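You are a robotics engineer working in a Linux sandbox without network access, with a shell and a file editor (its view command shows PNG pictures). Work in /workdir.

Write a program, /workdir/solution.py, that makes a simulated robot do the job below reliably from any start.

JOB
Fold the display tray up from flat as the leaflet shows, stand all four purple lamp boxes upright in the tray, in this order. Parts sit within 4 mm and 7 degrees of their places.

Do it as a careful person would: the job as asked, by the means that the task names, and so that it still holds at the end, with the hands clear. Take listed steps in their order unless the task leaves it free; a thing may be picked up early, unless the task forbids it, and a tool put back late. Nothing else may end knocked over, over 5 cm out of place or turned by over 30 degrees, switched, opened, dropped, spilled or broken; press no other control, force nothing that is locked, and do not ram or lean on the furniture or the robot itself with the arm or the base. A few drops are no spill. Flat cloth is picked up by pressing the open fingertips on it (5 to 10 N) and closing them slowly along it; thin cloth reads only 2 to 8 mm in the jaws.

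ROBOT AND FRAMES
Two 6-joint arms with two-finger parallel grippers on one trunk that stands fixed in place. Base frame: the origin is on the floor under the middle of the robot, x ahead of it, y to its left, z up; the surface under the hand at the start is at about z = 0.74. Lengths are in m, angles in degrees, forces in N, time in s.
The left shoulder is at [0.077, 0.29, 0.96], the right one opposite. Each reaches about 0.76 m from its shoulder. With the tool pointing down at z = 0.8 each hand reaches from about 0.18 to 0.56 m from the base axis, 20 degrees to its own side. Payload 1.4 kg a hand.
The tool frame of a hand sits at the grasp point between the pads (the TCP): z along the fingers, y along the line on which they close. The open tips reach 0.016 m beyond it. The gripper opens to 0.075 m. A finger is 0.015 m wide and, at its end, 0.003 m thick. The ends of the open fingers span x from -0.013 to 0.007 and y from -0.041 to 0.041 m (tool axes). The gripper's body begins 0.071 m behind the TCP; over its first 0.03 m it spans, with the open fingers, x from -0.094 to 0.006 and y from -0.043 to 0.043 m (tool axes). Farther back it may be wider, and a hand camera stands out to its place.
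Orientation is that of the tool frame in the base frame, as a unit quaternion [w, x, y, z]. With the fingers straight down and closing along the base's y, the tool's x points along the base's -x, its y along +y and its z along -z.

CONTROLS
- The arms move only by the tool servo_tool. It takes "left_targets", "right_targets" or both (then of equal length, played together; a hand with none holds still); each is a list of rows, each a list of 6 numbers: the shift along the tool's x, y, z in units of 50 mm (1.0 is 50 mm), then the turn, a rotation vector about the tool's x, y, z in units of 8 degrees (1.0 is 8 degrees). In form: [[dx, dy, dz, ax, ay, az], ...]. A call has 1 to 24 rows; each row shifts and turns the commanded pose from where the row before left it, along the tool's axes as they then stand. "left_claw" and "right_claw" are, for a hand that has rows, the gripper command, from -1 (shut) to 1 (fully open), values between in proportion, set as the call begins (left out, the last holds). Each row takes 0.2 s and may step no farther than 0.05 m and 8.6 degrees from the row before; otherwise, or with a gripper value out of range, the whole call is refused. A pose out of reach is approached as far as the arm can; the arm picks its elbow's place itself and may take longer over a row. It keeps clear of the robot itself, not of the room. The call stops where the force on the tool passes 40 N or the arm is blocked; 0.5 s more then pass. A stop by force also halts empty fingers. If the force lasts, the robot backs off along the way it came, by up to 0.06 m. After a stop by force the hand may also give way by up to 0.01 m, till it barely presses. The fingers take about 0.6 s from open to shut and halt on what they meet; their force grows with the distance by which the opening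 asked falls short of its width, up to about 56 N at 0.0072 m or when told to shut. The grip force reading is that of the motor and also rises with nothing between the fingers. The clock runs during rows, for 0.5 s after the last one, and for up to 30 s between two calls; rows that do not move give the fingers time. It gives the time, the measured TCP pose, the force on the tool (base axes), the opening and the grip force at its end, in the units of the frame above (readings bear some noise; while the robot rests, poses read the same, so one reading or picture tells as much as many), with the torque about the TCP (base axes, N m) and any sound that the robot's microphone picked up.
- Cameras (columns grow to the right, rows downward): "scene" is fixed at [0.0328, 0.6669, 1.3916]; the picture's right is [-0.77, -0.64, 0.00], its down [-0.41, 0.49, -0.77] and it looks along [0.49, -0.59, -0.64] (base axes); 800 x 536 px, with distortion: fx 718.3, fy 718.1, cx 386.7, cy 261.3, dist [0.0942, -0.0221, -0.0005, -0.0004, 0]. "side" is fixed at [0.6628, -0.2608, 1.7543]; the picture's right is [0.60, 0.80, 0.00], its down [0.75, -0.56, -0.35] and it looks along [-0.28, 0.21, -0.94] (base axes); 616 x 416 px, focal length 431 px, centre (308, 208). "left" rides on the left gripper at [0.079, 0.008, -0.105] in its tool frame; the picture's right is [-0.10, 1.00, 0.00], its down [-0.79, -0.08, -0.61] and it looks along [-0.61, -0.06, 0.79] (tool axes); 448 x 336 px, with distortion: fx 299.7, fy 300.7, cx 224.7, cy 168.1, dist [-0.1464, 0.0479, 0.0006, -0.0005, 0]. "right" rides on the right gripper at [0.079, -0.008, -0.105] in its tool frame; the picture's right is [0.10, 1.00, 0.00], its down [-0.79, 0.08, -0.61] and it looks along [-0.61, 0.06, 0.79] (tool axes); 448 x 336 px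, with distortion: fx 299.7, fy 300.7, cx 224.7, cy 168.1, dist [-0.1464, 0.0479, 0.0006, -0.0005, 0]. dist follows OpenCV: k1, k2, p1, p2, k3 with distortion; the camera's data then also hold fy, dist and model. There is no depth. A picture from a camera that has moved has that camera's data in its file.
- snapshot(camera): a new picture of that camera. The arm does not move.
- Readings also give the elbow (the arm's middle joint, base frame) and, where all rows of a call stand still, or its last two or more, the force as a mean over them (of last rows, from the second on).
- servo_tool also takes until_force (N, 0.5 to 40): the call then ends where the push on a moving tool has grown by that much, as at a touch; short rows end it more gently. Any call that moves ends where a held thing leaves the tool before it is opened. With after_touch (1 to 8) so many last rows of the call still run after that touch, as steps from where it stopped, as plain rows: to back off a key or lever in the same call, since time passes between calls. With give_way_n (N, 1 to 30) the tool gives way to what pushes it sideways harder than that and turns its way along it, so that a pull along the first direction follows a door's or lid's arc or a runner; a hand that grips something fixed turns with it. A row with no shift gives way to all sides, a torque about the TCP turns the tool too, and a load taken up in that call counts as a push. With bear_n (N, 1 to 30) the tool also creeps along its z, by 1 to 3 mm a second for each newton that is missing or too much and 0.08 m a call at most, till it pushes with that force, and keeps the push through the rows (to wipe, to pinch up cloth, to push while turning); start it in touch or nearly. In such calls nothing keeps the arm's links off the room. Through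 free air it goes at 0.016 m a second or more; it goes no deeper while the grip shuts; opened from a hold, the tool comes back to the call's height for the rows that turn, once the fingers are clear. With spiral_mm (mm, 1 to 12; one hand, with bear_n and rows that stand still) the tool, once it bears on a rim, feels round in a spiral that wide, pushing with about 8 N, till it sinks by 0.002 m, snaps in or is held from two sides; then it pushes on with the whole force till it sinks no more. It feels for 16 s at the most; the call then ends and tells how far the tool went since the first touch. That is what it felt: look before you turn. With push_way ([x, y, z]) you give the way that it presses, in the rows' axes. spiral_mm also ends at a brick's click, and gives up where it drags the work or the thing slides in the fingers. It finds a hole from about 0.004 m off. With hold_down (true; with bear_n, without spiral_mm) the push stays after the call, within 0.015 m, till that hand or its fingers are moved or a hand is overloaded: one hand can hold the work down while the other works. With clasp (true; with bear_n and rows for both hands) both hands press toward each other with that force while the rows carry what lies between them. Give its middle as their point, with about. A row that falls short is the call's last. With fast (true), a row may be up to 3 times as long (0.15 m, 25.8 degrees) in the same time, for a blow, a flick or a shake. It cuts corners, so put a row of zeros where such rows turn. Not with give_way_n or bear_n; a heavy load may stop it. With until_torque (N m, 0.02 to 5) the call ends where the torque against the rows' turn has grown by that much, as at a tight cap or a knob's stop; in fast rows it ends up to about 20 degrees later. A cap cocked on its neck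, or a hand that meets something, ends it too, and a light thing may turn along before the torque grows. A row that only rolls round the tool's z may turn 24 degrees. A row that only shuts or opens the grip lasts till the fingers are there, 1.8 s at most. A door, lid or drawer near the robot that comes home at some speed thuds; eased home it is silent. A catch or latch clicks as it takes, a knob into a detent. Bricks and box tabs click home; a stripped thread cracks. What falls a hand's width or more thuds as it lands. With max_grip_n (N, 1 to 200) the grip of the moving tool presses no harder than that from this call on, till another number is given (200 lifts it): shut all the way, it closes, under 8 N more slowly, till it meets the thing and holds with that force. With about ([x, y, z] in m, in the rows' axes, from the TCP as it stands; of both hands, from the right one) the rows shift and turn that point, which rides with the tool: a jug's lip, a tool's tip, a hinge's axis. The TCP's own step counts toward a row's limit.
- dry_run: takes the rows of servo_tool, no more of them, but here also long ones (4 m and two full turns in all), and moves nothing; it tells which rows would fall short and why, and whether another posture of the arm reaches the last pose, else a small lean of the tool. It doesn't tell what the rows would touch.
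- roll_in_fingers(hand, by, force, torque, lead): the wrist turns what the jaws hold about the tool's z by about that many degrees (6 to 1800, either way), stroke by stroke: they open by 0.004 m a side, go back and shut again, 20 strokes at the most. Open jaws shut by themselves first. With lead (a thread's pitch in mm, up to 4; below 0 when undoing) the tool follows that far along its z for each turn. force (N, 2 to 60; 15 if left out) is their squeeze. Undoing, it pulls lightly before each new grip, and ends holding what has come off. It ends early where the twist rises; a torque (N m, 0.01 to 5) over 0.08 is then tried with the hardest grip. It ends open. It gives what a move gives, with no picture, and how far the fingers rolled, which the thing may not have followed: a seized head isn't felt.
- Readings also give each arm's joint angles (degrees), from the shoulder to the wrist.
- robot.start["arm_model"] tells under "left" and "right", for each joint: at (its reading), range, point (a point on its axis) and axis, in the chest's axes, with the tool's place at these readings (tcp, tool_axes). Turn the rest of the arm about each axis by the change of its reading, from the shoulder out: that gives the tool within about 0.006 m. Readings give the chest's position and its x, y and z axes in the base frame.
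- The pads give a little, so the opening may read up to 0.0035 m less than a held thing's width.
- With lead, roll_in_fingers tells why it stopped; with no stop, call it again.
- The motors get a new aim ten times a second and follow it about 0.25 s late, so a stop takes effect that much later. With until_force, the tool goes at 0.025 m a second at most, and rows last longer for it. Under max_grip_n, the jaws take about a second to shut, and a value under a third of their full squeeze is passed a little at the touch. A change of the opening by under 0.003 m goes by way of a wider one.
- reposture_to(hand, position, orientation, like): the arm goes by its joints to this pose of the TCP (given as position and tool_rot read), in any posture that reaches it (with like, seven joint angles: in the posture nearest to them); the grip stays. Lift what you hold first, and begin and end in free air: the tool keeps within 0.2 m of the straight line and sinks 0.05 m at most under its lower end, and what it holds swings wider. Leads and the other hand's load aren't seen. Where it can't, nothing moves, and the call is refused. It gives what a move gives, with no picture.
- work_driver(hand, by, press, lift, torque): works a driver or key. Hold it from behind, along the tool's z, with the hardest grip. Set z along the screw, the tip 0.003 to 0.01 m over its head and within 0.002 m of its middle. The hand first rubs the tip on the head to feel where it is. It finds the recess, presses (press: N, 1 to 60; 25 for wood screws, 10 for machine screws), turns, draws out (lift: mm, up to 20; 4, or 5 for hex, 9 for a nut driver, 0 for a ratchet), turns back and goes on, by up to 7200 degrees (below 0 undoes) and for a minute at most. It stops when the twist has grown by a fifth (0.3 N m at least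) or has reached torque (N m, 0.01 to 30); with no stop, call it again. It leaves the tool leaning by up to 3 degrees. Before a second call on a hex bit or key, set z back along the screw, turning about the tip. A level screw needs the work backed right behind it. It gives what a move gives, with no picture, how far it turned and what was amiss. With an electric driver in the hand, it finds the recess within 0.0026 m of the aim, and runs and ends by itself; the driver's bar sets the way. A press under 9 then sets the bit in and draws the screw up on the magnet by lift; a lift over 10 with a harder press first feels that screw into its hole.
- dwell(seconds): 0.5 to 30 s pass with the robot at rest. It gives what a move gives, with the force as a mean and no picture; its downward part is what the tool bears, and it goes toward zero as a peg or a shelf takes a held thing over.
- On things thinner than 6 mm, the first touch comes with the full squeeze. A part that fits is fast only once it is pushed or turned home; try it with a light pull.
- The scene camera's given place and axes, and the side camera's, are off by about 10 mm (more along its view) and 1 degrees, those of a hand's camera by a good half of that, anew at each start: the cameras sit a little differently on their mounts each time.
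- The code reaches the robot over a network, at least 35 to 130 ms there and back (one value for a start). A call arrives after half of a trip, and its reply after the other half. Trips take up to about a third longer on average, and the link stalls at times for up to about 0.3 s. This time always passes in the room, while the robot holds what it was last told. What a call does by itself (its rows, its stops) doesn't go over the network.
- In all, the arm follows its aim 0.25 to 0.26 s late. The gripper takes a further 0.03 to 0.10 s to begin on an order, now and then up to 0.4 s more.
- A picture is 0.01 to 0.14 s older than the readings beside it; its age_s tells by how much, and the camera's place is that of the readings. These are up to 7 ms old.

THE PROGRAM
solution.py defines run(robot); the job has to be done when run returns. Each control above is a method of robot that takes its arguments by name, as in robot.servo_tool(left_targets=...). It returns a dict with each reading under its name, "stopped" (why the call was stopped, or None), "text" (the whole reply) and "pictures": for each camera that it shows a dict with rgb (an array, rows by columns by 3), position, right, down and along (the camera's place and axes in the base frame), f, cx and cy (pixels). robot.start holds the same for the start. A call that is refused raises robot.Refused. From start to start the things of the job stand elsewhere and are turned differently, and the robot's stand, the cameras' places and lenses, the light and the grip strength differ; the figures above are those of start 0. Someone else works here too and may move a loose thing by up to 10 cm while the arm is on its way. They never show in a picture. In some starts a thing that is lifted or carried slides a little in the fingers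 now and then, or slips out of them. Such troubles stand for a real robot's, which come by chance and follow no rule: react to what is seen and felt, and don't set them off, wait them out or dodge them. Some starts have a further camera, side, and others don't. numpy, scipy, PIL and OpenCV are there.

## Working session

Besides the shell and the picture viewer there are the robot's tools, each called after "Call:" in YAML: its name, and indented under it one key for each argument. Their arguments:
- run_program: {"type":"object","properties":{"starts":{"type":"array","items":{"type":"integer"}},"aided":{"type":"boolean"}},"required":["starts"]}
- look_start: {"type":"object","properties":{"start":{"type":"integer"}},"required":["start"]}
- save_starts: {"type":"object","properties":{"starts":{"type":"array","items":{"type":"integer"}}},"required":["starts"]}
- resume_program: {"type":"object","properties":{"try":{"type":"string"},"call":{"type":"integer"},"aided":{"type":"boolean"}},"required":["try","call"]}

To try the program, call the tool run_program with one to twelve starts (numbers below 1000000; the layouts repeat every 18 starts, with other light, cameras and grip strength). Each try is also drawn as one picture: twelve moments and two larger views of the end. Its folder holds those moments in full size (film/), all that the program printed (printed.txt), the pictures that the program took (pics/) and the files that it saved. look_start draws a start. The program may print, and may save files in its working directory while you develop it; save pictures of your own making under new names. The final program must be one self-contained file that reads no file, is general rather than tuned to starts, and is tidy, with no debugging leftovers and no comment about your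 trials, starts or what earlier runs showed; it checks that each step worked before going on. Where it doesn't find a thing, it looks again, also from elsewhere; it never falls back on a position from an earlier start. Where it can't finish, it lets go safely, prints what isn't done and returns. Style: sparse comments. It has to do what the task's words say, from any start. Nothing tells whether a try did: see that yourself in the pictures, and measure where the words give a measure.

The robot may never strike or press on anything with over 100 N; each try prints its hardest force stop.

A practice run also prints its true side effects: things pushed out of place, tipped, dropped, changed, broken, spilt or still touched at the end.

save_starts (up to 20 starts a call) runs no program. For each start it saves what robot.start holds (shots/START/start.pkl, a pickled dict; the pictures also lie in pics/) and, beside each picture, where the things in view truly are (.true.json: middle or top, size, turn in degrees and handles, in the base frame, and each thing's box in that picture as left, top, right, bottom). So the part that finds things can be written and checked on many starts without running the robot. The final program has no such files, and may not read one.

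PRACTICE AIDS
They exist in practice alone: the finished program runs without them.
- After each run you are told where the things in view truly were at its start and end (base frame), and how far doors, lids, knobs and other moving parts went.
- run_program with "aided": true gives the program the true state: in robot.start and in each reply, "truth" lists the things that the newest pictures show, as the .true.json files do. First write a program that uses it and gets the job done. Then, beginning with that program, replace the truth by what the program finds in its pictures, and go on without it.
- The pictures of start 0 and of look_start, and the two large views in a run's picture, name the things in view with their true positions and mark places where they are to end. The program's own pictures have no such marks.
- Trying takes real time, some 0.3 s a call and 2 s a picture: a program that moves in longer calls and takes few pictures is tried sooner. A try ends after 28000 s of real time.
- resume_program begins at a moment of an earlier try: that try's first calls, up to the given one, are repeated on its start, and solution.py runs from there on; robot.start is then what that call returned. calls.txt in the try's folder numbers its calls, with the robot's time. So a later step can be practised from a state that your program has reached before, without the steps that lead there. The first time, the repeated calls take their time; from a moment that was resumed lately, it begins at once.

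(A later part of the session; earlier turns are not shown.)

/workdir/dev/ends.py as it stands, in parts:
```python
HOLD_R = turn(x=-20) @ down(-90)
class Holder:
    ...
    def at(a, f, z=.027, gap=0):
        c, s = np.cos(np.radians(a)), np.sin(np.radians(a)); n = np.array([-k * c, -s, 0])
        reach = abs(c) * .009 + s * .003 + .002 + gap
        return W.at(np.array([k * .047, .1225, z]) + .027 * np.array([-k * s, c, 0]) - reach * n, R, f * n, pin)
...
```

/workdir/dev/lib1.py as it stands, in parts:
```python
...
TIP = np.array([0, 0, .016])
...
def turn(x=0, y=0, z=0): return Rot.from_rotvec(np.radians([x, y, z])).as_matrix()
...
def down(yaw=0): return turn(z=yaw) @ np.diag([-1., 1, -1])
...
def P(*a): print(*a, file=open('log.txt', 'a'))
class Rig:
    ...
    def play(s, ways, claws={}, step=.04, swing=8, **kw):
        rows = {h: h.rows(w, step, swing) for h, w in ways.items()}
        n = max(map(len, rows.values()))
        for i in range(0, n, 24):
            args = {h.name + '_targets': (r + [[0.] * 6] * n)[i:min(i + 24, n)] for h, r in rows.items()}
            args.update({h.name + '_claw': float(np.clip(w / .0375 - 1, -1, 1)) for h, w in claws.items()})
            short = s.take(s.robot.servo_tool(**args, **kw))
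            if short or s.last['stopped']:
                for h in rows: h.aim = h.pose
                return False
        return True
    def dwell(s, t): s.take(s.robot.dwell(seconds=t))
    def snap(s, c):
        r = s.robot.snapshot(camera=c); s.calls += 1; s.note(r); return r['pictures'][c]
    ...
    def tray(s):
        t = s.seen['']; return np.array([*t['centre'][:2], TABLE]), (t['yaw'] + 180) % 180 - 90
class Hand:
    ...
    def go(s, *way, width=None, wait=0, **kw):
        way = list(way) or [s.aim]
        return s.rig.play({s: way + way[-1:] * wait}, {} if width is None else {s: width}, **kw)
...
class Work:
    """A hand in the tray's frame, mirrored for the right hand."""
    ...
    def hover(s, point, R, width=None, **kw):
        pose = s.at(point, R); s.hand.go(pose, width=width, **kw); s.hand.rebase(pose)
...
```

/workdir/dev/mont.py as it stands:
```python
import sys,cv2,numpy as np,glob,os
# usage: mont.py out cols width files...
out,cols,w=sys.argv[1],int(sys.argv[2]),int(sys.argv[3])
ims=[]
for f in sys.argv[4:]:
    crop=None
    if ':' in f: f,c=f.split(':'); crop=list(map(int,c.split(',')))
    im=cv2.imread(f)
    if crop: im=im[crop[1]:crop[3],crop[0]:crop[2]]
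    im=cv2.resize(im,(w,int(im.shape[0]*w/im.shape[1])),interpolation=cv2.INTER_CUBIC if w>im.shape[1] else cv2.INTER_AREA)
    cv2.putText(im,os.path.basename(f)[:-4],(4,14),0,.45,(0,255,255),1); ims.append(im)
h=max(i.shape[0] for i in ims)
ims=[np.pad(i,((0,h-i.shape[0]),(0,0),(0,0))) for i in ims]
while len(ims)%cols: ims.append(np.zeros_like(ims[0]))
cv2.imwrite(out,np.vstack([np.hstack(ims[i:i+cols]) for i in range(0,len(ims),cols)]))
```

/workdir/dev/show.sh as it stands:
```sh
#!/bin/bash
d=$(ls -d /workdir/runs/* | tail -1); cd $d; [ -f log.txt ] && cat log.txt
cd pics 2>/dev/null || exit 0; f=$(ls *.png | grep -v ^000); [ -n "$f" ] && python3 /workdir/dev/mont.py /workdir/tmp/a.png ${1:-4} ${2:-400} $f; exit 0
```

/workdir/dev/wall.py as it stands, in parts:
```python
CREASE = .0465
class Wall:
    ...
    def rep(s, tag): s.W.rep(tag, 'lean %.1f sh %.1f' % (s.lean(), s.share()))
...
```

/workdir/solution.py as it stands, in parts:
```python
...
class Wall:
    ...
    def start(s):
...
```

Call:
resume_program:
  try: "032_start17"
  call: 136
  aided: true

```text
start 17: the program ran to its end; ended at 298 s after 13 calls; force stops 0; side effects: counter tray front is still touched; picture: runs/033_start17/film.png
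truly, at the start (base frame, m): display tray middle [0.376, -0.001, 0.741], turned -93.0 degrees; purple lamp box middle [0.528, 0.413, 0.788], turned 162.0 degrees; purple lamp box middle [0.399, 0.424, 0.788], turned 149.0 degrees; purple lamp box middle [0.563, -0.213, 0.788], turned -125.0 degrees; purple lamp box middle [0.601, -0.044, 0.788], turned 166.0 degrees; display tray left inner wall middle [0.388, 0.21, 0.741], turned to -0.0 degrees (shut 90.0, open 0.0); display tray left wall top middle [0.386, 0.181, 0.741], turned to -0.0 degrees (shut 90.0, open 0.0); display tray left front ear middle [0.313, 0.145, 0.741], turned to 0.0 degrees (shut 90.0, open 0.0); display tray left outer wall middle [0.385, 0.152, 0.741], turned to 0.0 degrees (shut 90.0, open 0.0); display tray left back ear middle [0.455, 0.138, 0.741], turned to 0.0 degrees (shut 90.0, open 0.0); display tray front wall middle [0.303, 0.003, 0.741], turned to -0.0 degrees (shut 90.0, open 0.0); display tray right inner wall middle [0.365, -0.212, 0.741], turned to -0.0 degrees (shut 90.0, open 0.0); display tray back wall middle [0.449, -0.005, 0.741], turned to -0.0 degrees (shut 90.0, open 0.0); display tray right wall top middle [0.366, -0.183, 0.741], turned to -0.0 degrees (shut 90.0, open 0.0); display tray right outer wall middle [0.368, -0.153, 0.741], turned to 0.0 degrees (shut 90.0, open 0.0); display tray right front ear middle [0.297, -0.139, 0.741], turned to 0.0 degrees (shut 90.0, open 0.0)
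truly, at the end (base frame, m): display tray middle [0.376, -0.012, 0.741], turned -90.0 degrees; purple lamp box middle [0.528, 0.413, 0.788], turned 162.0 degrees; purple lamp box middle [0.399, 0.424, 0.788], turned 149.0 degrees; purple lamp box middle [0.563, -0.213, 0.788], turned -125.0 degrees; purple lamp box middle [0.601, -0.044, 0.788], turned 166.0 degrees; display tray front wall middle [0.328, -0.012, 0.768], turned to 86.8 degrees (shut 90.0, open 0.0); display tray left wall top middle [0.377, 0.111, 0.795], turned to 81.3 degrees (shut 90.0, open 0.0); display tray left inner wall middle [0.377, 0.107, 0.77], turned to 97.8 degrees (shut 90.0, open 0.0); display tray left outer wall middle [0.377, 0.114, 0.768], turned to 89.5 degrees (shut 90.0, open 0.0); display tray left front ear middle [0.349, 0.111, 0.768], turned to 89.3 degrees (shut 90.0, open 0.0); display tray left back ear middle [0.406, 0.111, 0.769], turned to 89.3 degrees (shut 90.0, open 0.0); display tray right front ear middle [0.328, -0.154, 0.766], turned to 0.1 degrees (shut 90.0, open 0.0); display tray back wall middle [0.426, -0.012, 0.768], turned to 83.4 degrees (shut 90.0, open 0.0); display tray right outer wall middle [0.376, -0.165, 0.742], turned to 0.8 degrees (shut 90.0, open 0.0); display tray right back ear middle [0.425, -0.155, 0.766], turned to -1.1 degrees (shut 90.0, open 0.0); display tray right wall top middle [0.376, -0.194, 0.742], turned to 1.2 degrees (shut 90.0, open 0.0)
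truly, parts that move: display tray left inner wall turns from 90 (shut) to 0 (open) degrees: -0 at the start, -0 to 99.4 on the way, 97.8 at the end; display tray left wall top turns from 90 (shut) to 0 (open) degrees: -0 at the start, -0 to 93.4 on the way, 81.3 at the end; display tray left front ear turns from 90 (shut) to 0 (open) degrees: 0 at the start, -0.9 to 138.3 on the way, 89.3 at the end; display tray left outer wall turns from 90 (shut) to 0 (open) degrees: 0 at the start, 0 to 90.5 on the way, 89.5 at the end; display tray left back ear turns from 90 (shut) to 0 (open) degrees: 0 at the start, -1.2 to 147.5 on the way, 89.3 at the end; display tray front wall turns from 90 (shut) to 0 (open) degrees: -0 at the start, -0 to 87.2 on the way, 86.8 at the end; display tray right inner wall turns from 90 (shut) to 0 (open) degrees: -0 at the start, -0 to 0.1 on the way, 0.1 at the end; display tray back wall turns from 90 (shut) to 0 (open) degrees: -0 at the start, -0 to 92.3 on the way, 83.4 at the end
```

```bash
/workdir/dev/show.sh
```

```text
1/284 pinch l [ -2.2 116.8  21.7] F [ 0  0 -7] w 14.9/19 bw=84 fw=87 lbe=90 lfe=90 liw=95 low=90 lwt=74 T[0.376, -0.012, 0, 0]
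  EXTRA heard click []
  STOP stopped in row 3 (left hand): the held thing left the tool; the commanded pose is now the measured one
2/286 pinch l [ -3.  119.2  20.4] F [0 0 0] w 9.9/2 bw=83 fw=87 lbe=89 lfe=89 liw=99 low=90 lwt=80 T[0.376, -0.012, 0, 0]
3/287 pinch l [ -2.9 119.5  19. ] F [ 0  0 -5] w 9.2/9 bw=83 fw=87 lbe=89 lfe=89 liw=99 low=90 lwt=81 T[0.376, -0.012, 0, 0]
4/288 pinch l [ -3.  119.5  19.1] F [ 0  0 -5] w 9.0/22 bw=83 fw=87 lbe=89 lfe=89 liw=99 low=90 lwt=81 T[0.376, -0.012, 0, 0]
5/290 pinch l [ -3.  119.5  19.1] F [ 0  0 -6] w 8.6/58 bw=83 fw=87 lbe=89 lfe=89 liw=99 low=90 lwt=81 T[0.376, -0.012, 0, 0]
6/292 down l [ -2.5 121.   18.1] F [  0   0 -22] w 8.4/58 bw=83 fw=87 lbe=89 lfe=89 liw=99 low=90 lwt=81 T[0.376, -0.012, 0, 0]
8/293 ease l [ -2.8 120.5  17.4] F [  0   0 -22] w 9.0/15 bw=83 fw=87 lbe=89 lfe=89 liw=99 low=90 lwt=82 T[0.376, -0.012, 0, 0]
9/295 ease l [ -3.4 119.2   2.6] F [  0   1 -13] w 11.8/16 bw=83 fw=87 lbe=90 lfe=90 liw=98 low=90 lwt=81 T[0.376, -0.012, 0, 0]
11/296 open l [ -9.6 123.9   8.2] F [ 0 -1  3] w 39.7/0 bw=83 fw=87 lbe=89 lfe=89 liw=98 low=90 lwt=81 T[0.376, -0.012, 0, 0]
12/297 off l [ -5.8 123.8  95.8] F [ 0 -1  2] w 39.7/0 bw=83 fw=87 lbe=89 lfe=89 liw=98 low=90 lwt=81 T[0.376, -0.012, 0, 0]
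```

```bash
cd /workdir/dev; cat > e9.py <<'E'
def run(robot):
    rig = Rig(robot); hand = rig.left; X = 0
    W = Work(hand, *rig.tray()); R = down()
    H = Work(rig.right, *rig.tray())
    rig.right.aim = H.at([-CREASE, .035, .0174], HOLD_R, [0, 0, -20])
    rig.right.go(H.at([-CREASE, .035, .0174], HOLD_R)); rig.right.go(width=.045, wait=2); rig.right.go(H.at([-CREASE, .1, .12], HOLD_R)); H.rep('released'); rig.snap('left')
    R = down(-90)
    W.hover([0, .125, .08], R, 0)
    hand.go(W.at([0, .125, .058], R)); W.rep('above')
    for f in (4, 8, 14, 22):
        hand.go(W.at([0, .125, .055], R, [0, 0, -f]), wait=1); W.rep('press')
    hand.go(W.at([0, .125, .08], R)); W.rep('off'); rig.snap('left')
    R = turn(x=-10) @ down(-90)
    for k in (1, -1):
        hand.go(W.at([k * .05, .06, .08], R), width=.04); hand.go(W.at([k * .05, .06, .025], R)); hand.go(W.at([k * .0465, .06, .025], R), width=0, wait=2); W.rep('grip')
        c = np.array([k * CREASE, .06, .0015]); off = TIP + R.T @ (c - [k * .0465, .06, .025])
        hand.go(W.at(c, turn(y=-k * 6) @ R, [0, 0, -8], off), wait=2); W.rep('lean')
        hand.go(W.at(c, R, [0, 0, -2], off)); hand.go(width=.04, wait=2); hand.go(W.at([k * .05, .06, .08], R)); W.rep('off')
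    W.hover([0, .1, .13], down(-90)); rig.snap('left'); rig.dwell(10); W.rep('end')
E
cat lib1.py wall.py ends.py e9.py > ../solution.py; tail -2 ../runs/033_start17/calls.txt
```

```text
148 297.4 s servo_tool
149 297.6 s snapshot
```

Call:
resume_program:
  try: "033_start17"
  call: 148
  aided: true

```text
start 17: the program ran to its end; ended at 340 s after 31 calls; force stops 0; side effects: none; picture: runs/034_start17/film.png
truly, at the start (base frame, m): display tray middle [0.376, -0.001, 0.741], turned -93.0 degrees; purple lamp box middle [0.528, 0.413, 0.788], turned 162.0 degrees; purple lamp box middle [0.399, 0.424, 0.788], turned 149.0 degrees; purple lamp box middle [0.563, -0.213, 0.788], turned -125.0 degrees; purple lamp box middle [0.601, -0.044, 0.788], turned 166.0 degrees; display tray left inner wall middle [0.388, 0.21, 0.741], turned to -0.0 degrees (shut 90.0, open 0.0); display tray left wall top middle [0.386, 0.181, 0.741], turned to -0.0 degrees (shut 90.0, open 0.0); display tray left front ear middle [0.313, 0.145, 0.741], turned to 0.0 degrees (shut 90.0, open 0.0); display tray left outer wall middle [0.385, 0.152, 0.741], turned to 0.0 degrees (shut 90.0, open 0.0); display tray left back ear middle [0.455, 0.138, 0.741], turned to 0.0 degrees (shut 90.0, open 0.0); display tray front wall middle [0.303, 0.003, 0.741], turned to -0.0 degrees (shut 90.0, open 0.0); display tray right inner wall middle [0.365, -0.212, 0.741], turned to -0.0 degrees (shut 90.0, open 0.0); display tray back wall middle [0.449, -0.005, 0.741], turned to -0.0 degrees (shut 90.0, open 0.0); display tray right wall top middle [0.366, -0.183, 0.741], turned to -0.0 degrees (shut 90.0, open 0.0); display tray right outer wall middle [0.368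, -0.153, 0.741], turned to 0.0 degrees (shut 90.0, open 0.0); display tray right front ear middle [0.297, -0.139, 0.741], turned to 0.0 degrees (shut 90.0, open 0.0)
truly, at the end (base frame, m): display tray middle [0.397, 0.014, 0.741], turned -88.0 degrees; purple lamp box middle [0.528, 0.413, 0.788], turned 162.0 degrees; purple lamp box middle [0.399, 0.424, 0.788], turned 149.0 degrees; purple lamp box middle [0.563, -0.213, 0.788], turned -125.0 degrees; purple lamp box middle [0.601, -0.044, 0.788], turned 166.0 degrees; display tray left wall top middle [0.393, 0.137, 0.795], turned to 81.5 degrees (shut 90.0, open 0.0); display tray left inner wall middle [0.393, 0.133, 0.77], turned to 97.6 degrees (shut 90.0, open 0.0); display tray left front ear middle [0.364, 0.135, 0.768], turned to 89.3 degrees (shut 90.0, open 0.0); display tray left outer wall middle [0.393, 0.14, 0.768], turned to 89.4 degrees (shut 90.0, open 0.0); display tray left back ear middle [0.422, 0.138, 0.769], turned to 89.3 degrees (shut 90.0, open 0.0); display tray front wall middle [0.348, 0.012, 0.768], turned to 84.5 degrees (shut 90.0, open 0.0); display tray right front ear middle [0.354, -0.13, 0.766], turned to 0.1 degrees (shut 90.0, open 0.0); display tray back wall middle [0.447, 0.016, 0.768], turned to 82.9 degrees (shut 90.0, open 0.0); display tray right back ear middle [0.453, -0.126, 0.766], turned to -1.1 degrees (shut 90.0, open 0.0); display tray right outer wall middle [0.403, -0.138, 0.742], turned to 0.3 degrees (shut 90.0, open 0.0); display tray right wall top middle [0.404, -0.168, 0.742], turned to 1.1 degrees (shut 90.0, open 0.0)
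truly, parts that move: display tray left inner wall turns from 90 (shut) to 0 (open) degrees: -0 at the start, -0 to 99.4 on the way, 97.6 at the end; display tray left wall top turns from 90 (shut) to 0 (open) degrees: -0 at the start, -0 to 93.4 on the way, 81.5 at the end; display tray left front ear turns from 90 (shut) to 0 (open) degrees: 0 at the start, 0 to 90 on the way, 89.3 at the end; display tray left outer wall turns from 90 (shut) to 0 (open) degrees: 0 at the start, 0 to 90.5 on the way, 89.4 at the end; display tray left back ear turns from 90 (shut) to 0 (open) degrees: 0 at the start, 0 to 90.1 on the way, 89.3 at the end; display tray front wall turns from 90 (shut) to 0 (open) degrees: -0 at the start, -0 to 86.9 on the way, 84.5 at the end; display tray right inner wall turns from 90 (shut) to 0 (open) degrees: -0 at the start, -0 to -0 on the way, -0 at the end; display tray back wall turns from 90 (shut) to 0 (open) degrees: -0 at the start, -0 to 83.6 on the way, 82.9 at the end
```

```bash
/workdir/dev/show.sh 3 500
```

```text
3/302 released r [-32.3  79.7 154.6] F [-1  2 -7] w 44.7/0 bw=83 fw=85 lbe=89 lfe=89 liw=98 low=89 lwt=82 T[0.401, 0.012, 1, 0]
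7/306 above l [  1.3 124.9  60.2] F [ 0  0 -2] w 0.0/44 bw=83 fw=85 lbe=89 lfe=89 liw=98 low=89 lwt=82 T[0.401, 0.012, 1, 0]
8/308 press l [ -3.  125.9  49.6] F [ 0  0 -1] w 0.0/45 bw=83 fw=85 lbe=89 lfe=89 liw=98 low=89 lwt=82 T[0.401, 0.012, 1, 0]
9/308 press l [ -8.2 126.5  40.3] F [ 0  0 -1] w 0.0/45 bw=83 fw=85 lbe=89 lfe=89 liw=98 low=89 lwt=82 T[0.401, 0.012, 1, 0]
10/310 press l [-16.1 126.8  27.9] F [ 0  0 -1] w 0.0/45 bw=83 fw=85 lbe=89 lfe=89 liw=98 low=89 lwt=82 T[0.401, 0.012, 1, 0]
11/311 press l [-24.3 127.5  12.9] F [ 0  0 -1] w 0.0/45 bw=83 fw=85 lbe=89 lfe=89 liw=98 low=89 lwt=82 T[0.399, 0.013, 1, 4]
12/312 off l [ -0.9 125.3  76.4] F [0 0 1] w 0.0/45 bw=83 fw=84 lbe=89 lfe=89 liw=98 low=89 lwt=82 T[0.397, 0.014, 2, 0]
16/315 grip l [52.5 58.  32. ] F [ 0  0 -1] w 0.0/43 bw=83 fw=84 lbe=89 lfe=89 liw=98 low=89 lwt=82 T[0.397, 0.014, 2, 0]
17/316 lean l [27.1 70.9  3.4] F [ 0  0 -1] w 0.0/44 bw=83 fw=84 lbe=89 lfe=89 liw=98 low=89 lwt=82 T[0.397, 0.014, 2, 0]
20/320 off l [46.9 60.7 75.9] F [0 0 2] w 39.9/0 bw=83 fw=84 lbe=89 lfe=89 liw=98 low=89 lwt=82 T[0.397, 0.014, 2, 0]
  EXTRA left hand out of reach, approached as far as the arm can row 3 (row 3: the arm would meet the other arm; short by 0.011 m and 0.0 degrees) [(array([-44.8,  27.2, 103.5,  42.2,  -7.1,  44.8]), [43.2, 28.9, 0.0, 101.1, 43.2, 82.5, -46.3])]
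  EXTRA left hand out of reach, approached as far as the arm can row 1 (row 1: the arm would meet the other arm; short by 0.028 m and 0.0 degrees) [(array([-44.8,  33.6, 107.9,  31.4,  -7.1,  44.8]), [43.2, 28.9, 0.0, 101.1, 43.2, 82.5, -46.3])]
  EXTRA left hand out of reach, approached as far as the arm can row 1 (row 1: the arm would meet the other arm; short by 0.027 m and 0.0 degrees) [(array([-44.4,  34. , 107.1,  31.8,  -7.1,  45.2]), [43.2, 29.0, 0.0, 101.1, 43.2, 82.4, -46.2])]
23/323 grip l [-38.   61.6  78.5] F [0 0 0] w 0.0/44 bw=83 fw=84 lbe=89 lfe=89 liw=98 low=89 lwt=82 T[0.397, 0.014, 2, 0]
  EXTRA left hand out of reach, approached as far as the arm can row 1 (row 1: the arm would meet the other arm; short by 0.036 m and 4.0 degrees) [(array([-42.1,  40. , 101.4,  38.3, -11.1,  47.3]), [43.2, 29.0, 0.0, 101.1, 43.2, 82.4, -46.2])]
24/324 lean l [-38.   61.6  78.5] F [0 0 0] w 0.0/45 bw=83 fw=84 lbe=89 lfe=89 liw=98 low=89 lwt=82 T[0.397, 0.014, 2, 0]
  EXTRA left hand out of reach, approached as far as the arm can row 1 (row 1: the arm would meet the other arm; short by 0.029 m and 0.0 degrees) [(array([-44.4,  34.5, 107.4,  31.8,  -7.2,  45.2]), [43.2, 29.0, 0.0, 101.1, 43.2, 82.4, -46.2])]
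  EXTRA left hand out of reach, approached as far as the arm can row 1 (row 1: the arm would meet the other arm; short by 0.012 m and 0.0 degrees) [(array([-44.8,  27.2, 103.5,  42.2,  -7.1,  44.8]), [43.2, 28.9, 0.0, 101.1, 43.2, 82.4, -46.2])]
27/327 off l [-37.9  61.6  78.5] F [0 0 0] w 39.9/0 bw=83 fw=84 lbe=89 lfe=89 liw=98 low=89 lwt=82 T[0.397, 0.014, 2, 0]
31/340 end l [ -2.3  99.5 130.7] F [0 0 0] w 39.9/0 bw=83 fw=84 lbe=89 lfe=89 liw=98 low=89 lwt=82 T[0.397, 0.014, 2, 0]
```

View /workdir/tmp/a.png

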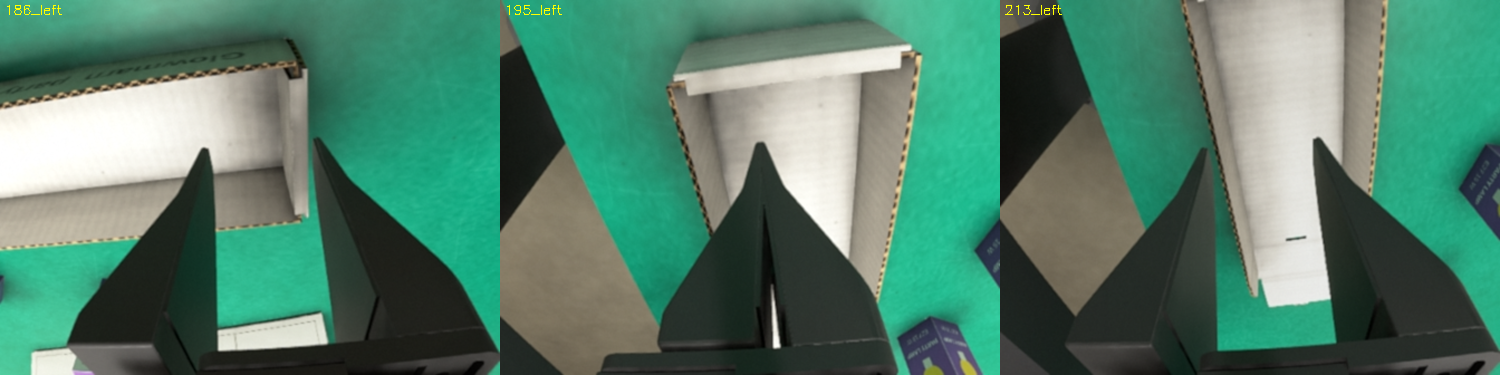

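```bash
cd /workdir/dev; python3 - <<'E'
s=open('lib1.py').read()
s=s.replace("for h in rows: h.aim = h.pose","for h in (s.left, s.right) if s.last['stopped'] else rows: h.aim = h.pose")
open('lib1.py','w').write(s)
s=open('e9.py').read()
s=s.replace("""    rig.right.aim = H.at([-CREASE, .035, .0174], HOLD_R, [0, 0, -20])
    rig.right.go(H.at([-CREASE, .035, .0174], HOLD_R)); rig.right.go(width=.045, wait=2); rig.right.go(H.at([-CREASE, .1, .12], HOLD_R)); H.rep('released'); rig.snap('left')
""","""    rig.right.go(width=.045, wait=2); rig.right.go(H.at([-CREASE, .05, .09], HOLD_R), H.at([0, .25, .16], HOLD_R)); H.rep('released')
    W = Work(hand, *rig.tray())
""")
open('e9.py','w').write(s)
E
cat lib1.py wall.py ends.py e9.py > ../solution.py
```

```text
(no output)
```

Call:
resume_program:
  try: "033_start17"
  call: 148
  aided: true

```text
start 17: the program ran to its end; ended at 341 s after 29 calls; force stops 0; side effects: none; picture: runs/035_start17/film.png
truly, at the start (base frame, m): display tray middle [0.376, -0.001, 0.741], turned -93.0 degrees; purple lamp box middle [0.528, 0.413, 0.788], turned 162.0 degrees; purple lamp box middle [0.399, 0.424, 0.788], turned 149.0 degrees; purple lamp box middle [0.563, -0.213, 0.788], turned -125.0 degrees; purple lamp box middle [0.601, -0.044, 0.788], turned 166.0 degrees; display tray left inner wall middle [0.388, 0.21, 0.741], turned to -0.0 degrees (shut 90.0, open 0.0); display tray left wall top middle [0.386, 0.181, 0.741], turned to -0.0 degrees (shut 90.0, open 0.0); display tray left front ear middle [0.313, 0.145, 0.741], turned to 0.0 degrees (shut 90.0, open 0.0); display tray left outer wall middle [0.385, 0.152, 0.741], turned to 0.0 degrees (shut 90.0, open 0.0); display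 tray left back ear middle [0.455, 0.138, 0.741], turned to 0.0 degrees (shut 90.0, open 0.0); display tray front wall middle [0.303, 0.003, 0.741], turned to -0.0 degrees (shut 90.0, open 0.0); display tray right inner wall middle [0.365, -0.212, 0.741], turned to -0.0 degrees (shut 90.0, open 0.0); display tray back wall middle [0.449, -0.005, 0.741], turned to -0.0 degrees (shut 90.0, open 0.0); display tray right wall top middle [0.366, -0.183, 0.741], turned to -0.0 degrees (shut 90.0, open 0.0); display tray right outer wall middle [0.368, -0.153, 0.741], turned to 0.0 degrees (shut 90.0, open 0.0); display tray right front ear middle [0.297, -0.139, 0.741], turned to 0.0 degrees (shut 90.0, open 0.0)
truly, at the end (base frame, m): display tray middle [0.375, -0.013, 0.741], turned -90.0 degrees; purple lamp box middle [0.528, 0.413, 0.788], turned 162.0 degrees; purple lamp box middle [0.399, 0.424, 0.788], turned 149.0 degrees; purple lamp box middle [0.563, -0.213, 0.788], turned -125.0 degrees; purple lamp box middle [0.601, -0.044, 0.788], turned 166.0 degrees; display tray left wall top middle [0.375, 0.11, 0.795], turned to 89.5 degrees (shut 90.0, open 0.0); display tray left inner wall middle [0.375, 0.106, 0.769], turned to 89.7 degrees (shut 90.0, open 0.0); display tray left outer wall middle [0.375, 0.113, 0.768], turned to 89.5 degrees (shut 90.0, open 0.0); display tray left front ear middle [0.348, 0.11, 0.767], turned to 89.3 degrees (shut 90.0, open 0.0); display tray left back ear middle [0.401, 0.11, 0.766], turned to 89.4 degrees (shut 90.0, open 0.0); display tray front wall middle [0.328, -0.013, 0.768], turned to 88.3 degrees (shut 90.0, open 0.0); display tray back wall middle [0.421, -0.013, 0.768], turned to 91.4 degrees (shut 90.0, open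 0.0); display tray right inner wall middle [0.376, -0.224, 0.743], turned to 1.2 degrees (shut 90.0, open 0.0); display tray right wall top middle [0.376, -0.195, 0.742], turned to 1.1 degrees (shut 90.0, open 0.0); display tray right back ear middle [0.422, -0.155, 0.766], turned to -1.1 degrees (shut 90.0, open 0.0); display tray right front ear middle [0.328, -0.155, 0.766], turned to 0.1 degrees (shut 90.0, open 0.0)
truly, parts that move: display tray left inner wall turns from 90 (shut) to 0 (open) degrees: -0 at the start, -0 to 97.8 on the way, 89.7 at the end; display tray left wall top turns from 90 (shut) to 0 (open) degrees: -0 at the start, -0 to 89.7 on the way, 89.5 at the end; display tray left front ear turns from 90 (shut) to 0 (open) degrees: 0 at the start, 0 to 89.4 on the way, 89.3 at the end; display tray left outer wall turns from 90 (shut) to 0 (open) degrees: 0 at the start, 0 to 89.6 on the way, 89.5 at the end; display tray left back ear turns from 90 (shut) to 0 (open) degrees: 0 at the start, 0 to 89.4 on the way, 89.4 at the end; display tray front wall turns from 90 (shut) to 0 (open) degrees: -0 at the start, -0 to 91.5 on the way, 88.3 at the end; display tray right inner wall turns from 90 (shut) to 0 (open) degrees: -0 at the start, -0 to 1.3 on the way, 1.2 at the end; display tray back wall turns from 90 (shut) to 0 (open) degrees: -0 at the start, -0 to 91.5 on the way, 91.4 at the end
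```

```bash
/workdir/dev/show.sh 3 500
```

```text
2/301 released r [ -1.9 250.9 161.2] F [ 0 -1 -1] w 44.7/0 bw=83 fw=87 lbe=89 lfe=89 liw=98 low=90 lwt=81 T[0.376, -0.012, 0, 0]
5/306 above l [  1.2 125.1  59.8] F [0 0 0] w 0.0/44 bw=83 fw=87 lbe=89 lfe=89 liw=98 low=90 lwt=81 T[0.376, -0.012, 0, 0]
6/307 press l [ -0.5 124.6  56. ] F [ 0  0 -4] w 0.0/45 bw=83 fw=87 lbe=89 lfe=89 liw=97 low=90 lwt=82 T[0.376, -0.012, 0, 0]
7/308 press l [ -0.8 124.4  55.5] F [ 0  0 -8] w 0.0/44 bw=83 fw=87 lbe=89 lfe=89 liw=95 low=90 lwt=84 T[0.376, -0.012, 0, 0]
8/309 press l [ -1.1 123.6  54.4] F [  0   0 -13] w 0.0/45 bw=83 fw=87 lbe=89 lfe=89 liw=90 low=90 lwt=89 T[0.376, -0.012, 0, 0]
9/310 press l [ -1.8 123.4  53.9] F [  0   0 -21] w 0.0/44 bw=83 fw=87 lbe=89 lfe=89 liw=90 low=90 lwt=90 T[0.376, -0.012, 0, 0]
10/311 off l [ -3.  129.   73.7] F [ 0 -1  3] w 0.0/44 bw=83 fw=87 lbe=89 lfe=89 liw=90 low=89 lwt=90 T[0.376, -0.012, 0, 0]
14/315 grip l [49.7 58.7 28.6] F [ 0  0 -1] w 2.1/58 bw=92 fw=87 lbe=89 lfe=89 liw=90 low=90 lwt=90 T[0.38, -0.012, 0, 0]
15/316 lean l [46.1 58.5 33.7] F [  1   0 -12] w 2.3/58 bw=92 fw=87 lbe=89 lfe=89 liw=90 low=90 lwt=90 T[0.379, -0.012, 0, 5]
18/320 off l [48.3 59.5 77.3] F [0 0 1] w 40.1/0 bw=91 fw=87 lbe=89 lfe=89 liw=90 low=90 lwt=90 T[0.378, -0.012, -1, 0]
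21/323 grip l [-47.8  60.1  26.2] F [0 0 0] w 2.1/58 bw=91 fw=87 lbe=89 lfe=89 liw=90 low=89 lwt=90 T[0.375, -0.013, 0, 0]
22/324 lean l [-46.1  60.3  26.7] F [ 0  0 -7] w 2.1/58 bw=91 fw=92 lbe=89 lfe=89 liw=90 low=90 lwt=90 T[0.375, -0.013, 0, 1]
25/328 off l [-50.3  60.9  77. ] F [0 0 2] w 39.9/0 bw=91 fw=88 lbe=89 lfe=89 liw=90 low=90 lwt=90 T[0.375, -0.013, 0, 0]
29/341 end l [ -0.5  98.6 130.8] F [ 0  0 -1] w 39.9/0 bw=91 fw=88 lbe=89 lfe=89 liw=90 low=90 lwt=90 T[0.375, -0.013, 0, 0]
```

```bash
cd /workdir/dev; cat > e10.py <<'E'
import pickle
def run(robot):
    rig = Rig(robot); out = []
    def shot(h, tag):
        r = robot.snapshot(camera=h.name); p = r['pictures'][h.name]
        out.append(dict(tag=tag, hand=h.name, pic=p, pose=h.pose, width=h.width, q=rig.last[h.name + '_joint angles'], aim=h.aim))
    o, yaw = rig.tray()
    for h, other in ((rig.left, rig.right), (rig.right, rig.left)):
        other.go((np.array([.3, .38 * other.side, .98]), down()))
        W = Work(h, o, yaw)
        h.go(W.at([0, .15, .16], down()), wait=2); shot(h, 'a')
        h.go(width=0, wait=4); shot(h, 'shut'); h.go(width=.04, wait=3); shot(h, 'half'); h.go(width=.075, wait=2)
        for pt, R in (([-.03, .15, .12], down()), ([0, .22, .12], turn(x=-25) @ down()), ([0, .2, .12], turn(x=-45) @ down()), ([-.04, .05, .2], turn(y=15) @ down()),
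                      ([0, .15, .18], down(-45)), ([0, .16, .12], down(-90)), ([.05, .12, .12], turn(x=-10) @ down(-90)), ([-.05, .12, .12], turn(x=-20) @ down(-90)),
                      ([0, .14, .12], turn(x=-35) @ down(-90)), ([0, .1, .2], turn(x=20) @ down(-90)), ([0, .06, .12], turn(y=-30) @ down(-90)), ([0, .16, .12], down(-90)), ([0, .15, .16], down())):
            h.go(W.at(pt, R), wait=2); shot(h, 'p')
    pickle.dump(dict(shots=out, truth=rig.seen, start={k: v for k, v in robot.start.items() if k != 'pictures'}), open('data.pkl', 'wb'))
    P({k: v for k, v in out[0]['pic'].items() if k != 'rgb'})
E
cat lib1.py e10.py > ../solution.py
```

```text
(no output)
```

Call:
run_program:
  starts: [17,16,14]
  aided: true

```text
start 17: the program ran to its end; ended at 72 s after 68 calls; force stops 0; side effects: none; picture: runs/036_start17/film.png
truly, at the start (base frame, m): display tray middle [0.376, -0.001, 0.741], turned -93.0 degrees; purple lamp box middle [0.528, 0.413, 0.788], turned 162.0 degrees; purple lamp box middle [0.399, 0.424, 0.788], turned 149.0 degrees; purple lamp box middle [0.563, -0.213, 0.788], turned -125.0 degrees; purple lamp box middle [0.601, -0.044, 0.788], turned 166.0 degrees; display tray left inner wall middle [0.388, 0.21, 0.741], turned to -0.0 degrees (shut 90.0, open 0.0); display tray left wall top middle [0.386, 0.181, 0.741], turned to -0.0 degrees (shut 90.0, open 0.0); display tray left front ear middle [0.313, 0.145, 0.741], turned to 0.0 degrees (shut 90.0, open 0.0); display tray left outer wall middle [0.385, 0.152, 0.741], turned to 0.0 degrees (shut 90.0, open 0.0); display tray left back ear middle [0.455, 0.138, 0.741], turned to 0.0 degrees (shut 90.0, open 0.0); display tray front wall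 middle [0.303, 0.003, 0.741], turned to -0.0 degrees (shut 90.0, open 0.0); display tray right inner wall middle [0.365, -0.212, 0.741], turned to -0.0 degrees (shut 90.0, open 0.0); display tray back wall middle [0.449, -0.005, 0.741], turned to -0.0 degrees (shut 90.0, open 0.0); display tray right wall top middle [0.366, -0.183, 0.741], turned to -0.0 degrees (shut 90.0, open 0.0); display tray right outer wall middle [0.368, -0.153, 0.741], turned to 0.0 degrees (shut 90.0, open 0.0); display tray right front ear middle [0.297, -0.139, 0.741], turned to 0.0 degrees (shut 90.0, open 0.0)
truly, at the end (base frame, m): display tray middle [0.376, -0.001, 0.741], turned -93.0 degrees; purple lamp box middle [0.528, 0.413, 0.788], turned 162.0 degrees; purple lamp box middle [0.399, 0.424, 0.788], turned 149.0 degrees; purple lamp box middle [0.563, -0.213, 0.788], turned -125.0 degrees; purple lamp box middle [0.601, -0.044, 0.788], turned 166.0 degrees; display tray right outer wall middle [0.368, -0.153, 0.741], turned to 0.0 degrees (shut 90.0, open 0.0); display tray right wall top middle [0.366, -0.183, 0.741], turned to -0.0 degrees (shut 90.0, open 0.0); display tray right inner wall middle [0.365, -0.212, 0.741], turned to -0.0 degrees (shut 90.0, open 0.0); display tray right front ear middle [0.297, -0.139, 0.741], turned to 0.0 degrees (shut 90.0, open 0.0); display tray right back ear middle [0.44, -0.147, 0.741], turned to 0.0 degrees (shut 90.0, open 0.0); display tray front wall middle [0.303, 0.003, 0.741], turned to -0.0 degrees (shut 90.0, open 0.0); display tray back wall middle [0.449, -0.005, 0.741], turned to -0.0 degrees (shut 90.0, open 0.0); display tray left inner wall middle [0.388, 0.21, 0.741], turned to -0.0 degrees (shut 90.0, open 0.0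); display tray left wall top middle [0.386, 0.181, 0.741], turned to -0.0 degrees (shut 90.0, open 0.0); display tray left front ear middle [0.313, 0.145, 0.741], turned to 0.0 degrees (shut 90.0, open 0.0); display tray left outer wall middle [0.385, 0.152, 0.741], turned to 0.0 degrees (shut 90.0, open 0.0)
truly, parts that move: display tray left inner wall turns from 90 (shut) to 0 (open) degrees: -0 at the start, -0 to -0 on the way, -0 at the end; display tray left wall top turns from 90 (shut) to 0 (open) degrees: -0 at the start, -0 to -0 on the way, -0 at the end; display tray left front ear turns from 90 (shut) to 0 (open) degrees: 0 at the start, 0 to 0 on the way, 0 at the end; display tray left outer wall turns from 90 (shut) to 0 (open) degrees: 0 at the start, 0 to 0 on the way, 0 at the end; display tray left back ear turns from 90 (shut) to 0 (open) degrees: 0 at the start, 0 to 0 on the way, 0 at the end; display tray front wall turns from 90 (shut) to 0 (open) degrees: -0 at the start, -0 to -0 on the way, -0 at the end; display tray right inner wall turns from 90 (shut) to 0 (open) degrees: -0 at the start, -0 to -0 on the way, -0 at the end; display tray back wall turns from 90 (shut) to 0 (open) degrees: -0 at the start, -0 to -0 on the way, -0 at the end

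start 16: the program ran to its end; ended at 68 s after 68 calls; force stops 0; side effects: none; picture: runs/036_start16/film.png
truly, at the start (base frame, m): display tray middle [0.356, 0.003, 0.741], turned -100.0 degrees; purple lamp box middle [0.556, 0.165, 0.788], turned 80.0 degrees; purple lamp box middle [0.503, 0.361, 0.788], turned -171.0 degrees; purple lamp box middle [0.546, -0.193, 0.788], turned -86.0 degrees; purple lamp box middle [0.536, -0.336, 0.788], turned -127.0 degrees; display tray right outer wall middle [0.33, -0.148, 0.741], turned to 0.0 degrees (shut 90.0, open 0.0); display tray left wall top middle [0.387, 0.183, 0.741], turned to -0.0 degrees (shut 90.0, open 0.0); display tray right wall top middle [0.325, -0.177, 0.741], turned to -0.0 degrees (shut 90.0, open 0.0); display tray left outer wall middle [0.382, 0.153, 0.741], turned to 0.0 degrees (shut 90.0, open 0.0); display tray right back ear middle [0.402, -0.15, 0.741], turned to 0.0 degrees (shut 90.0, open 0.0); display tray left inner wall middle [0.392, 0.211, 0.741], turned to -0.0 degrees (shut 90.0, open 0.0); display tray left front ear middle [0.309, 0.155, 0.741], turned to 0.0 degrees (shut 90.0, open 0.0); display tray right inner wall middle [0.32, -0.206, 0.741], turned to -0.0 degrees (shut 90.0, open 0.0); display tray right front ear middle [0.262, -0.126, 0.741], turned to 0.0 degrees (shut 90.0, open 0.0); display tray left back ear middle [0.45, 0.131, 0.741], turned to 0.0 degrees (shut 90.0, open 0.0); display tray back wall middle [0.428, -0.01, 0.741], turned to -0.0 degrees (shut 90.0, open 0.0)
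truly, at the end (base frame, m): display tray middle [0.356, 0.003, 0.741], turned -100.0 degrees; purple lamp box middle [0.556, 0.165, 0.788], turned 80.0 degrees; purple lamp box middle [0.503, 0.361, 0.788], turned -171.0 degrees; purple lamp box middle [0.546, -0.193, 0.788], turned -86.0 degrees; purple lamp box middle [0.536, -0.336, 0.788], turned -127.0 degrees; display tray right outer wall middle [0.33, -0.148, 0.741], turned to 0.0 degrees (shut 90.0, open 0.0); display tray right wall top middle [0.325, -0.177, 0.741], turned to -0.0 degrees (shut 90.0, open 0.0); display tray right inner wall middle [0.32, -0.206, 0.741], turned to -0.0 degrees (shut 90.0, open 0.0); display tray right front ear middle [0.262, -0.126, 0.741], turned to 0.0 degrees (shut 90.0, open 0.0); display tray right back ear middle [0.402, -0.15, 0.741], turned to 0.0 degrees (shut 90.0, open 0.0); display tray front wall middle [0.284, 0.015, 0.741], turned to -0.0 degrees (shut 90.0, open 0.0); display tray back wall middle [0.428, -0.01, 0.741], turned to -0.0 degrees (shut 90.0, open 0.0); display tray left inner wall middle [0.392, 0.211, 0.741], turned to -0.0 degrees (shut 90.0, open 0.0); display tray left wall top middle [0.387, 0.183, 0.741], turned to -0.0 degrees (shut 90.0, open 0.0); display tray left front ear middle [0.309, 0.155, 0.741], turned to 0.0 degrees (shut 90.0, open 0.0); display tray left outer wall middle [0.382, 0.153, 0.741], turned to 0.0 degrees (shut 90.0, open 0.0)
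truly, parts that move: display tray right outer wall turns from 90 (shut) to 0 (open) degrees: 0 at the start, 0 to 0 on the way, 0 at the end; display tray left wall top turns from 90 (shut) to 0 (open) degrees: -0 at the start, -0 to -0 on the way, -0 at the end; display tray right wall top turns from 90 (shut) to 0 (open) degrees: -0 at the start, -0 to -0 on the way, -0 at the end; display tray left outer wall turns from 90 (shut) to 0 (open) degrees: 0 at the start, 0 to 0 on the way, 0 at the end; display tray right back ear turns from 90 (shut) to 0 (open) degrees: 0 at the start, 0 to 0 on the way, 0 at the end; display tray left inner wall turns from 90 (shut) to 0 (open) degrees: -0 at the start, -0 to -0 on the way, -0 at the end; display tray left front ear turns from 90 (shut) to 0 (open) degrees: 0 at the start, 0 to 0 on the way, 0 at the end; display tray right inner wall turns from 90 (shut) to 0 (open) degrees: -0 at the start, -0 to -0 on the way, -0 at the end

start 14: the program ran to its end; ended at 67 s after 68 calls; force stops 0; side effects: none; picture: runs/036_start14/film.png
truly, at the start (base frame, m): display tray middle [0.448, 0.009, 0.741], turned -82.0 degrees; purple lamp box middle [0.368, 0.335, 0.788], turned -58.0 degrees; purple lamp box middle [0.492, 0.457, 0.788], turned -49.0 degrees; purple lamp box middle [0.254, -0.219, 0.788], turned -87.0 degrees; purple lamp box middle [0.563, -0.341, 0.788], turned 0.0 degrees; display tray left front ear middle [0.357, 0.14, 0.741], turned to 0.0 degrees (shut 90.0, open 0.0); display tray left wall top middle [0.422, 0.189, 0.741], turned to -0.0 degrees (shut 90.0, open 0.0); display tray left inner wall middle [0.418, 0.218, 0.741], turned to -0.0 degrees (shut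 90.0, open 0.0); display tray left outer wall middle [0.426, 0.16, 0.741], turned to 0.0 degrees (shut 90.0, open 0.0); display tray right front ear middle [0.398, -0.142, 0.741], turned to 0.0 degrees (shut 90.0, open 0.0); display tray front wall middle [0.376, -0.002, 0.741], turned to -0.0 degrees (shut 90.0, open 0.0); display tray left back ear middle [0.498, 0.16, 0.741], turned to 0.0 degrees (shut 90.0, open 0.0); display tray right outer wall middle [0.47, -0.142, 0.741], turned to 0.0 degrees (shut 90.0, open 0.0); display tray right wall top middle [0.474, -0.172, 0.741], turned to -0.0 degrees (shut 90.0, open 0.0); display tray right inner wall middle [0.478, -0.2, 0.741], turned to -0.0 degrees (shut 90.0, open 0.0); display tray right back ear middle [0.539, -0.122, 0.741], turned to 0.0 degrees (shut 90.0, open 0.0)
truly, at the end (base frame, m): display tray middle [0.448, 0.009, 0.741], turned -82.0 degrees; purple lamp box middle [0.368, 0.335, 0.788], turned -58.0 degrees; purple lamp box middle [0.492, 0.457, 0.788], turned -49.0 degrees; purple lamp box middle [0.254, -0.219, 0.788], turned -87.0 degrees; purple lamp box middle [0.563, -0.341, 0.788], turned 0.0 degrees; display tray right outer wall middle [0.47, -0.142, 0.741], turned to 0.0 degrees (shut 90.0, open 0.0); display tray right wall top middle [0.474, -0.172, 0.741], turned to -0.0 degrees (shut 90.0, open 0.0); display tray right inner wall middle [0.478, -0.2, 0.741], turned to -0.0 degrees (shut 90.0, open 0.0); display tray right back ear middle [0.539, -0.122, 0.741], turned to 0.0 degrees (shut 90.0, open 0.0); display tray right front ear middle [0.398, -0.142, 0.741], turned to 0.0 degrees (shut 90.0, open 0.0); display tray back wall middle [0.52, 0.019, 0.741], turned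 to -0.0 degrees (shut 90.0, open 0.0); display tray front wall middle [0.376, -0.002, 0.741], turned to -0.0 degrees (shut 90.0, open 0.0); leaflet middle [0.708, 0.003, 0.873], turned -82.0 degrees; display tray left inner wall middle [0.418, 0.218, 0.741], turned to -0.0 degrees (shut 90.0, open 0.0); display tray left wall top middle [0.422, 0.189, 0.741], turned to -0.0 degrees (shut 90.0, open 0.0); display tray left front ear middle [0.357, 0.14, 0.741], turned to 0.0 degrees (shut 90.0, open 0.0)
truly, parts that move: display tray left front ear turns from 90 (shut) to 0 (open) degrees: 0 at the start, 0 to 0 on the way, 0 at the end; display tray left wall top turns from 90 (shut) to 0 (open) degrees: -0 at the start, -0 to -0 on the way, -0 at the end; display tray left inner wall turns from 90 (shut) to 0 (open) degrees: -0 at the start, -0 to -0 on the way, -0 at the end; display tray left outer wall turns from 90 (shut) to 0 (open) degrees: 0 at the start, 0 to 0 on the way, 0 at the end; display tray right front ear turns from 90 (shut) to 0 (open) degrees: 0 at the start, 0 to 0 on the way, 0 at the end; display tray front wall turns from 90 (shut) to 0 (open) degrees: -0 at the start, -0 to -0 on the way, -0 at the end; display tray left back ear turns from 90 (shut) to 0 (open) degrees: 0 at the start, 0 to 0 on the way, 0 at the end; display tray right outer wall turns from 90 (shut) to 0 (open) degrees: 0 at the start, 0 to 0 on the way, 0 at the end
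```

```bash
cd /workdir/runs; ls -d 036*; cat 036_start*/log.txt | cut -c1-600; cd 036_start16/pics; python3 /workdir/dev/mont.py /workdir/tmp/a.png 6 300 $(ls *_left.png | grep -v ^000) $(ls *_right.png | grep -v ^000 | head -2)
```

```text
036_start14
036_start16
036_start17
  REACH [-0.04, 0.05, 0.2] 0.5320163454842353 [-29.  66.  14. 112.  -9. -36.]
  EXTRA left hand out of reach, approached as far as the arm can row 6 (row 6: joint 4 at its end (1 is at the shoulder); short by 0.027 m and 7.0 degrees) [(array([-28.6,  65.9,  13.8, 112.5,  -8.9, -35.6]), [24.2, 45.7, 0.0, 53.9, 87.4, 77.2, 31.4])]
  REACH [0, 0.1, 0.2] 0.5288066537824855 [-37.  67.  14. 114.  14.  43.]
  EXTRA left hand out of reach, approached as far as the arm can row 6 (row 6: joint 4 at its end (1 is at the shoulder); short by 0.004 m and 2.0 degrees) [(array([-37.2,  66.9,  13.8, 113.9,  13.9,  43. ]), [34.0, 45.2, 0.0, 54.2, 87.4, 97.8, -47.5])]
  REACH [-0.04, 0.05, 0.2] 0.5594199543076525 [ 31.  67.  14. 113.   6.  22.]
  EXTRA right hand out of reach, approached as far as the arm can row 5 (row 5: joint 4 at its end (1 is at the shoulder); short by 0.015 m and 4.0 degrees) [(array([ 30.9,  67.2,  13.8, 112.9,   5.8,  22.2]), [23.2, 49.5, 0.0, 50.6, 87.7, 75.9, 13.8])]
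  REACH [0, 0.15, 0.18] 0.506012705851484 [ 24.  53.  37.  90.   0. -29.]
  EXTRA right hand out of reach, approached as far as the arm can row 1 (row 1: joint 4 at its end (1 is at the shoulder); short by 0.008 m and 4.0 degrees) [(array([ 24.2,  53.5,  36.7,  89.8,  -0. , -28.8]), [23.1, 49.7, 0.0, 49.7, 87.9, 77.1, 11.2])]
  REACH [0, 0.1, 0.2] 0.5341521216591438 [ 39.  67.  14. 110. -17. -57.]
  EXTRA right hand out of reach, approached as far as the arm can row 6 (row 6: joint 4 at its end (1 is at the shoulder); short by 0.003 m and 2.0 degrees) [(array([ 38.9,  67. ,  13.8, 109.9, -17.1, -57.5]), [35.1, 49.0, 0.0, 48.0, 87.3, 99.5, -63.1])]
{'position': array([0.3457, 0.1554, 1.0221]), 'right': array([-0.0341,  0.9994, -0.0022]), 'down': array([0.7851, 0.0281, 0.6186]), 'along': array([ 0.6183,  0.0193, -0.7856]), 'f': 299.7, 'cx': 224.7, 'cy': 168.1, 'fy': 300.7, 'dist': array([-0.1464,  0.0479,  0.0006, -0.0005,  0.    ]), 'model': 'radial', 'age_s': 0.045}
  REACH [-0.04, 0.05, 0.2] 0.4853002712633644 [-36.  44.  54.  96.  -6. -25.]
  EXTRA left hand out of reach, approached as far as the arm can row 6 (row 6: joint 4 at its end (1 is at the shoulder); short by 0.02 m and 5.0 degrees) [(array([-35.9,  44. ,  53.7,  95.9,  -6.5, -25.2]), [32.1, 38.2, 0.0, 64.7, 86.5, 79.7, 20.6])]
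  REACH [0, 0.1, 0.2] 0.4661456509495072 [-46.  39.  65.  89.  16.  53.]
  EXTRA left hand out of reach, approached as far as the arm can row 7 (row 7: joint 4 at its end (1 is at the shoulder); short by 0.004 m and 2.0 degrees) [(array([-45.5,  38.6,  64.7,  88.7,  16.2,  52.8]), [45.0, 37.5, 0.0, 67.0, 87.1, 105.0, -53.1])]
  REACH [-0.04, 0.05, 0.2] 0.46387184712239277 [36. 37. 66. 88. 11. 45.]
  REACH [0, 0.1, 0.2] 0.4755964935682472 [ 46.  42.  60.  95. -11. -32.]
  EXTRA right hand out of reach, approached as far as the arm can row 7 (row 7: joint 4 at its end (1 is at the shoulder); short by 0.01 m and 5.0 degrees) [(array([ 46. ,  41.8,  59.6,  95.4, -11. , -32.4]), [44.7, 35.9, 0.0, 69.0, 87.7, 98.8, -34.6])]
{'position': array([0.3062, 0.1733, 1.0228]), 'right': array([0.261 , 0.9654, 0.0021]), 'down': array([ 0.7638, -0.2078,  0.6111]), 'along': array([ 0.5903, -0.1579, -0.7916]), 'f': 299.7, 'cx': 224.7, 'cy': 168.1, 'fy': 300.7, 'dist': array([-0.1464,  0.0479,  0.0006, -0.0005,  0.    ]), 'model': 'radial', 'age_s': 0.027}
  REACH [-0.04, 0.05, 0.2] 0.4939089438533309 [-35.  47.  48.  98.  -8. -31.]
  EXTRA left hand out of reach, approached as far as the arm can row 6 (row 6: joint 4 at its end (1 is at the shoulder); short by 0.02 m and 5.0 degrees) [(array([-34.5,  47.4,  47.6,  97.8,  -7.8, -30.7]), [31.1, 39.9, 0.0, 62.1, 87.5, 79.0, 27.0])]
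  REACH [0, 0.1, 0.2] 0.4832681310606706 [-44.  44.  55.  94.  15.  47.]
  EXTRA left hand out of reach, approached as far as the arm can row 7 (row 7: joint 4 at its end (1 is at the shoulder); short by 0.009 m and 4.0 degrees) [(array([-44. ,  44.4,  55. ,  94.1,  15. ,  47.2]), [42.7, 39.6, 0.0, 63.2, 87.4, 102.9, -49.2])]
  REACH [-0.04, 0.05, 0.2] 0.48556742134600994 [34. 44. 54. 94.  9. 36.]
  EXTRA right hand out of reach, approached as far as the arm can row 6 (row 6: joint 4 at its end (1 is at the shoulder); short by 0.012 m and 3.0 degrees) [(array([34.2, 44. , 53.5, 94.5,  9. , 36.2]), [32.3, 38.7, 0.0, 63.4, 87.5, 79.4, 34.3])]
  REACH [0, 0.1, 0.2] 0.4836978889832216 [ 44.  45.  55.  96. -14. -41.]
  EXTRA right hand out of reach, approached as far as the arm can row 7 (row 7: joint 4 at its end (1 is at the shoulder); short by 0.011 m and 5.0 degrees) [(array([ 43.8,  44.6,  54.7,  95.6, -13.5, -41.5]), [41.9, 38.6, 0.0, 64.5, 87.3, 100.4, -44.1])]
{'position': array([0.3044, 0.1646, 1.0217]), 'right': array([ 0.1523,  0.9883, -0.0011]), 'down': array([ 0.7837, -0.1201,  0.6094]), 'along': array([ 0.6021, -0.0937, -0.7929]), 'f': 299.7, 'cx': 224.7, 'cy': 168.1, 'fy': 300.7, 'dist': array([-0.1464,  0.0479,  0.0006, -0.0005,  0.    ]), 'model': 'radial', 'age_s': 0.111}
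```

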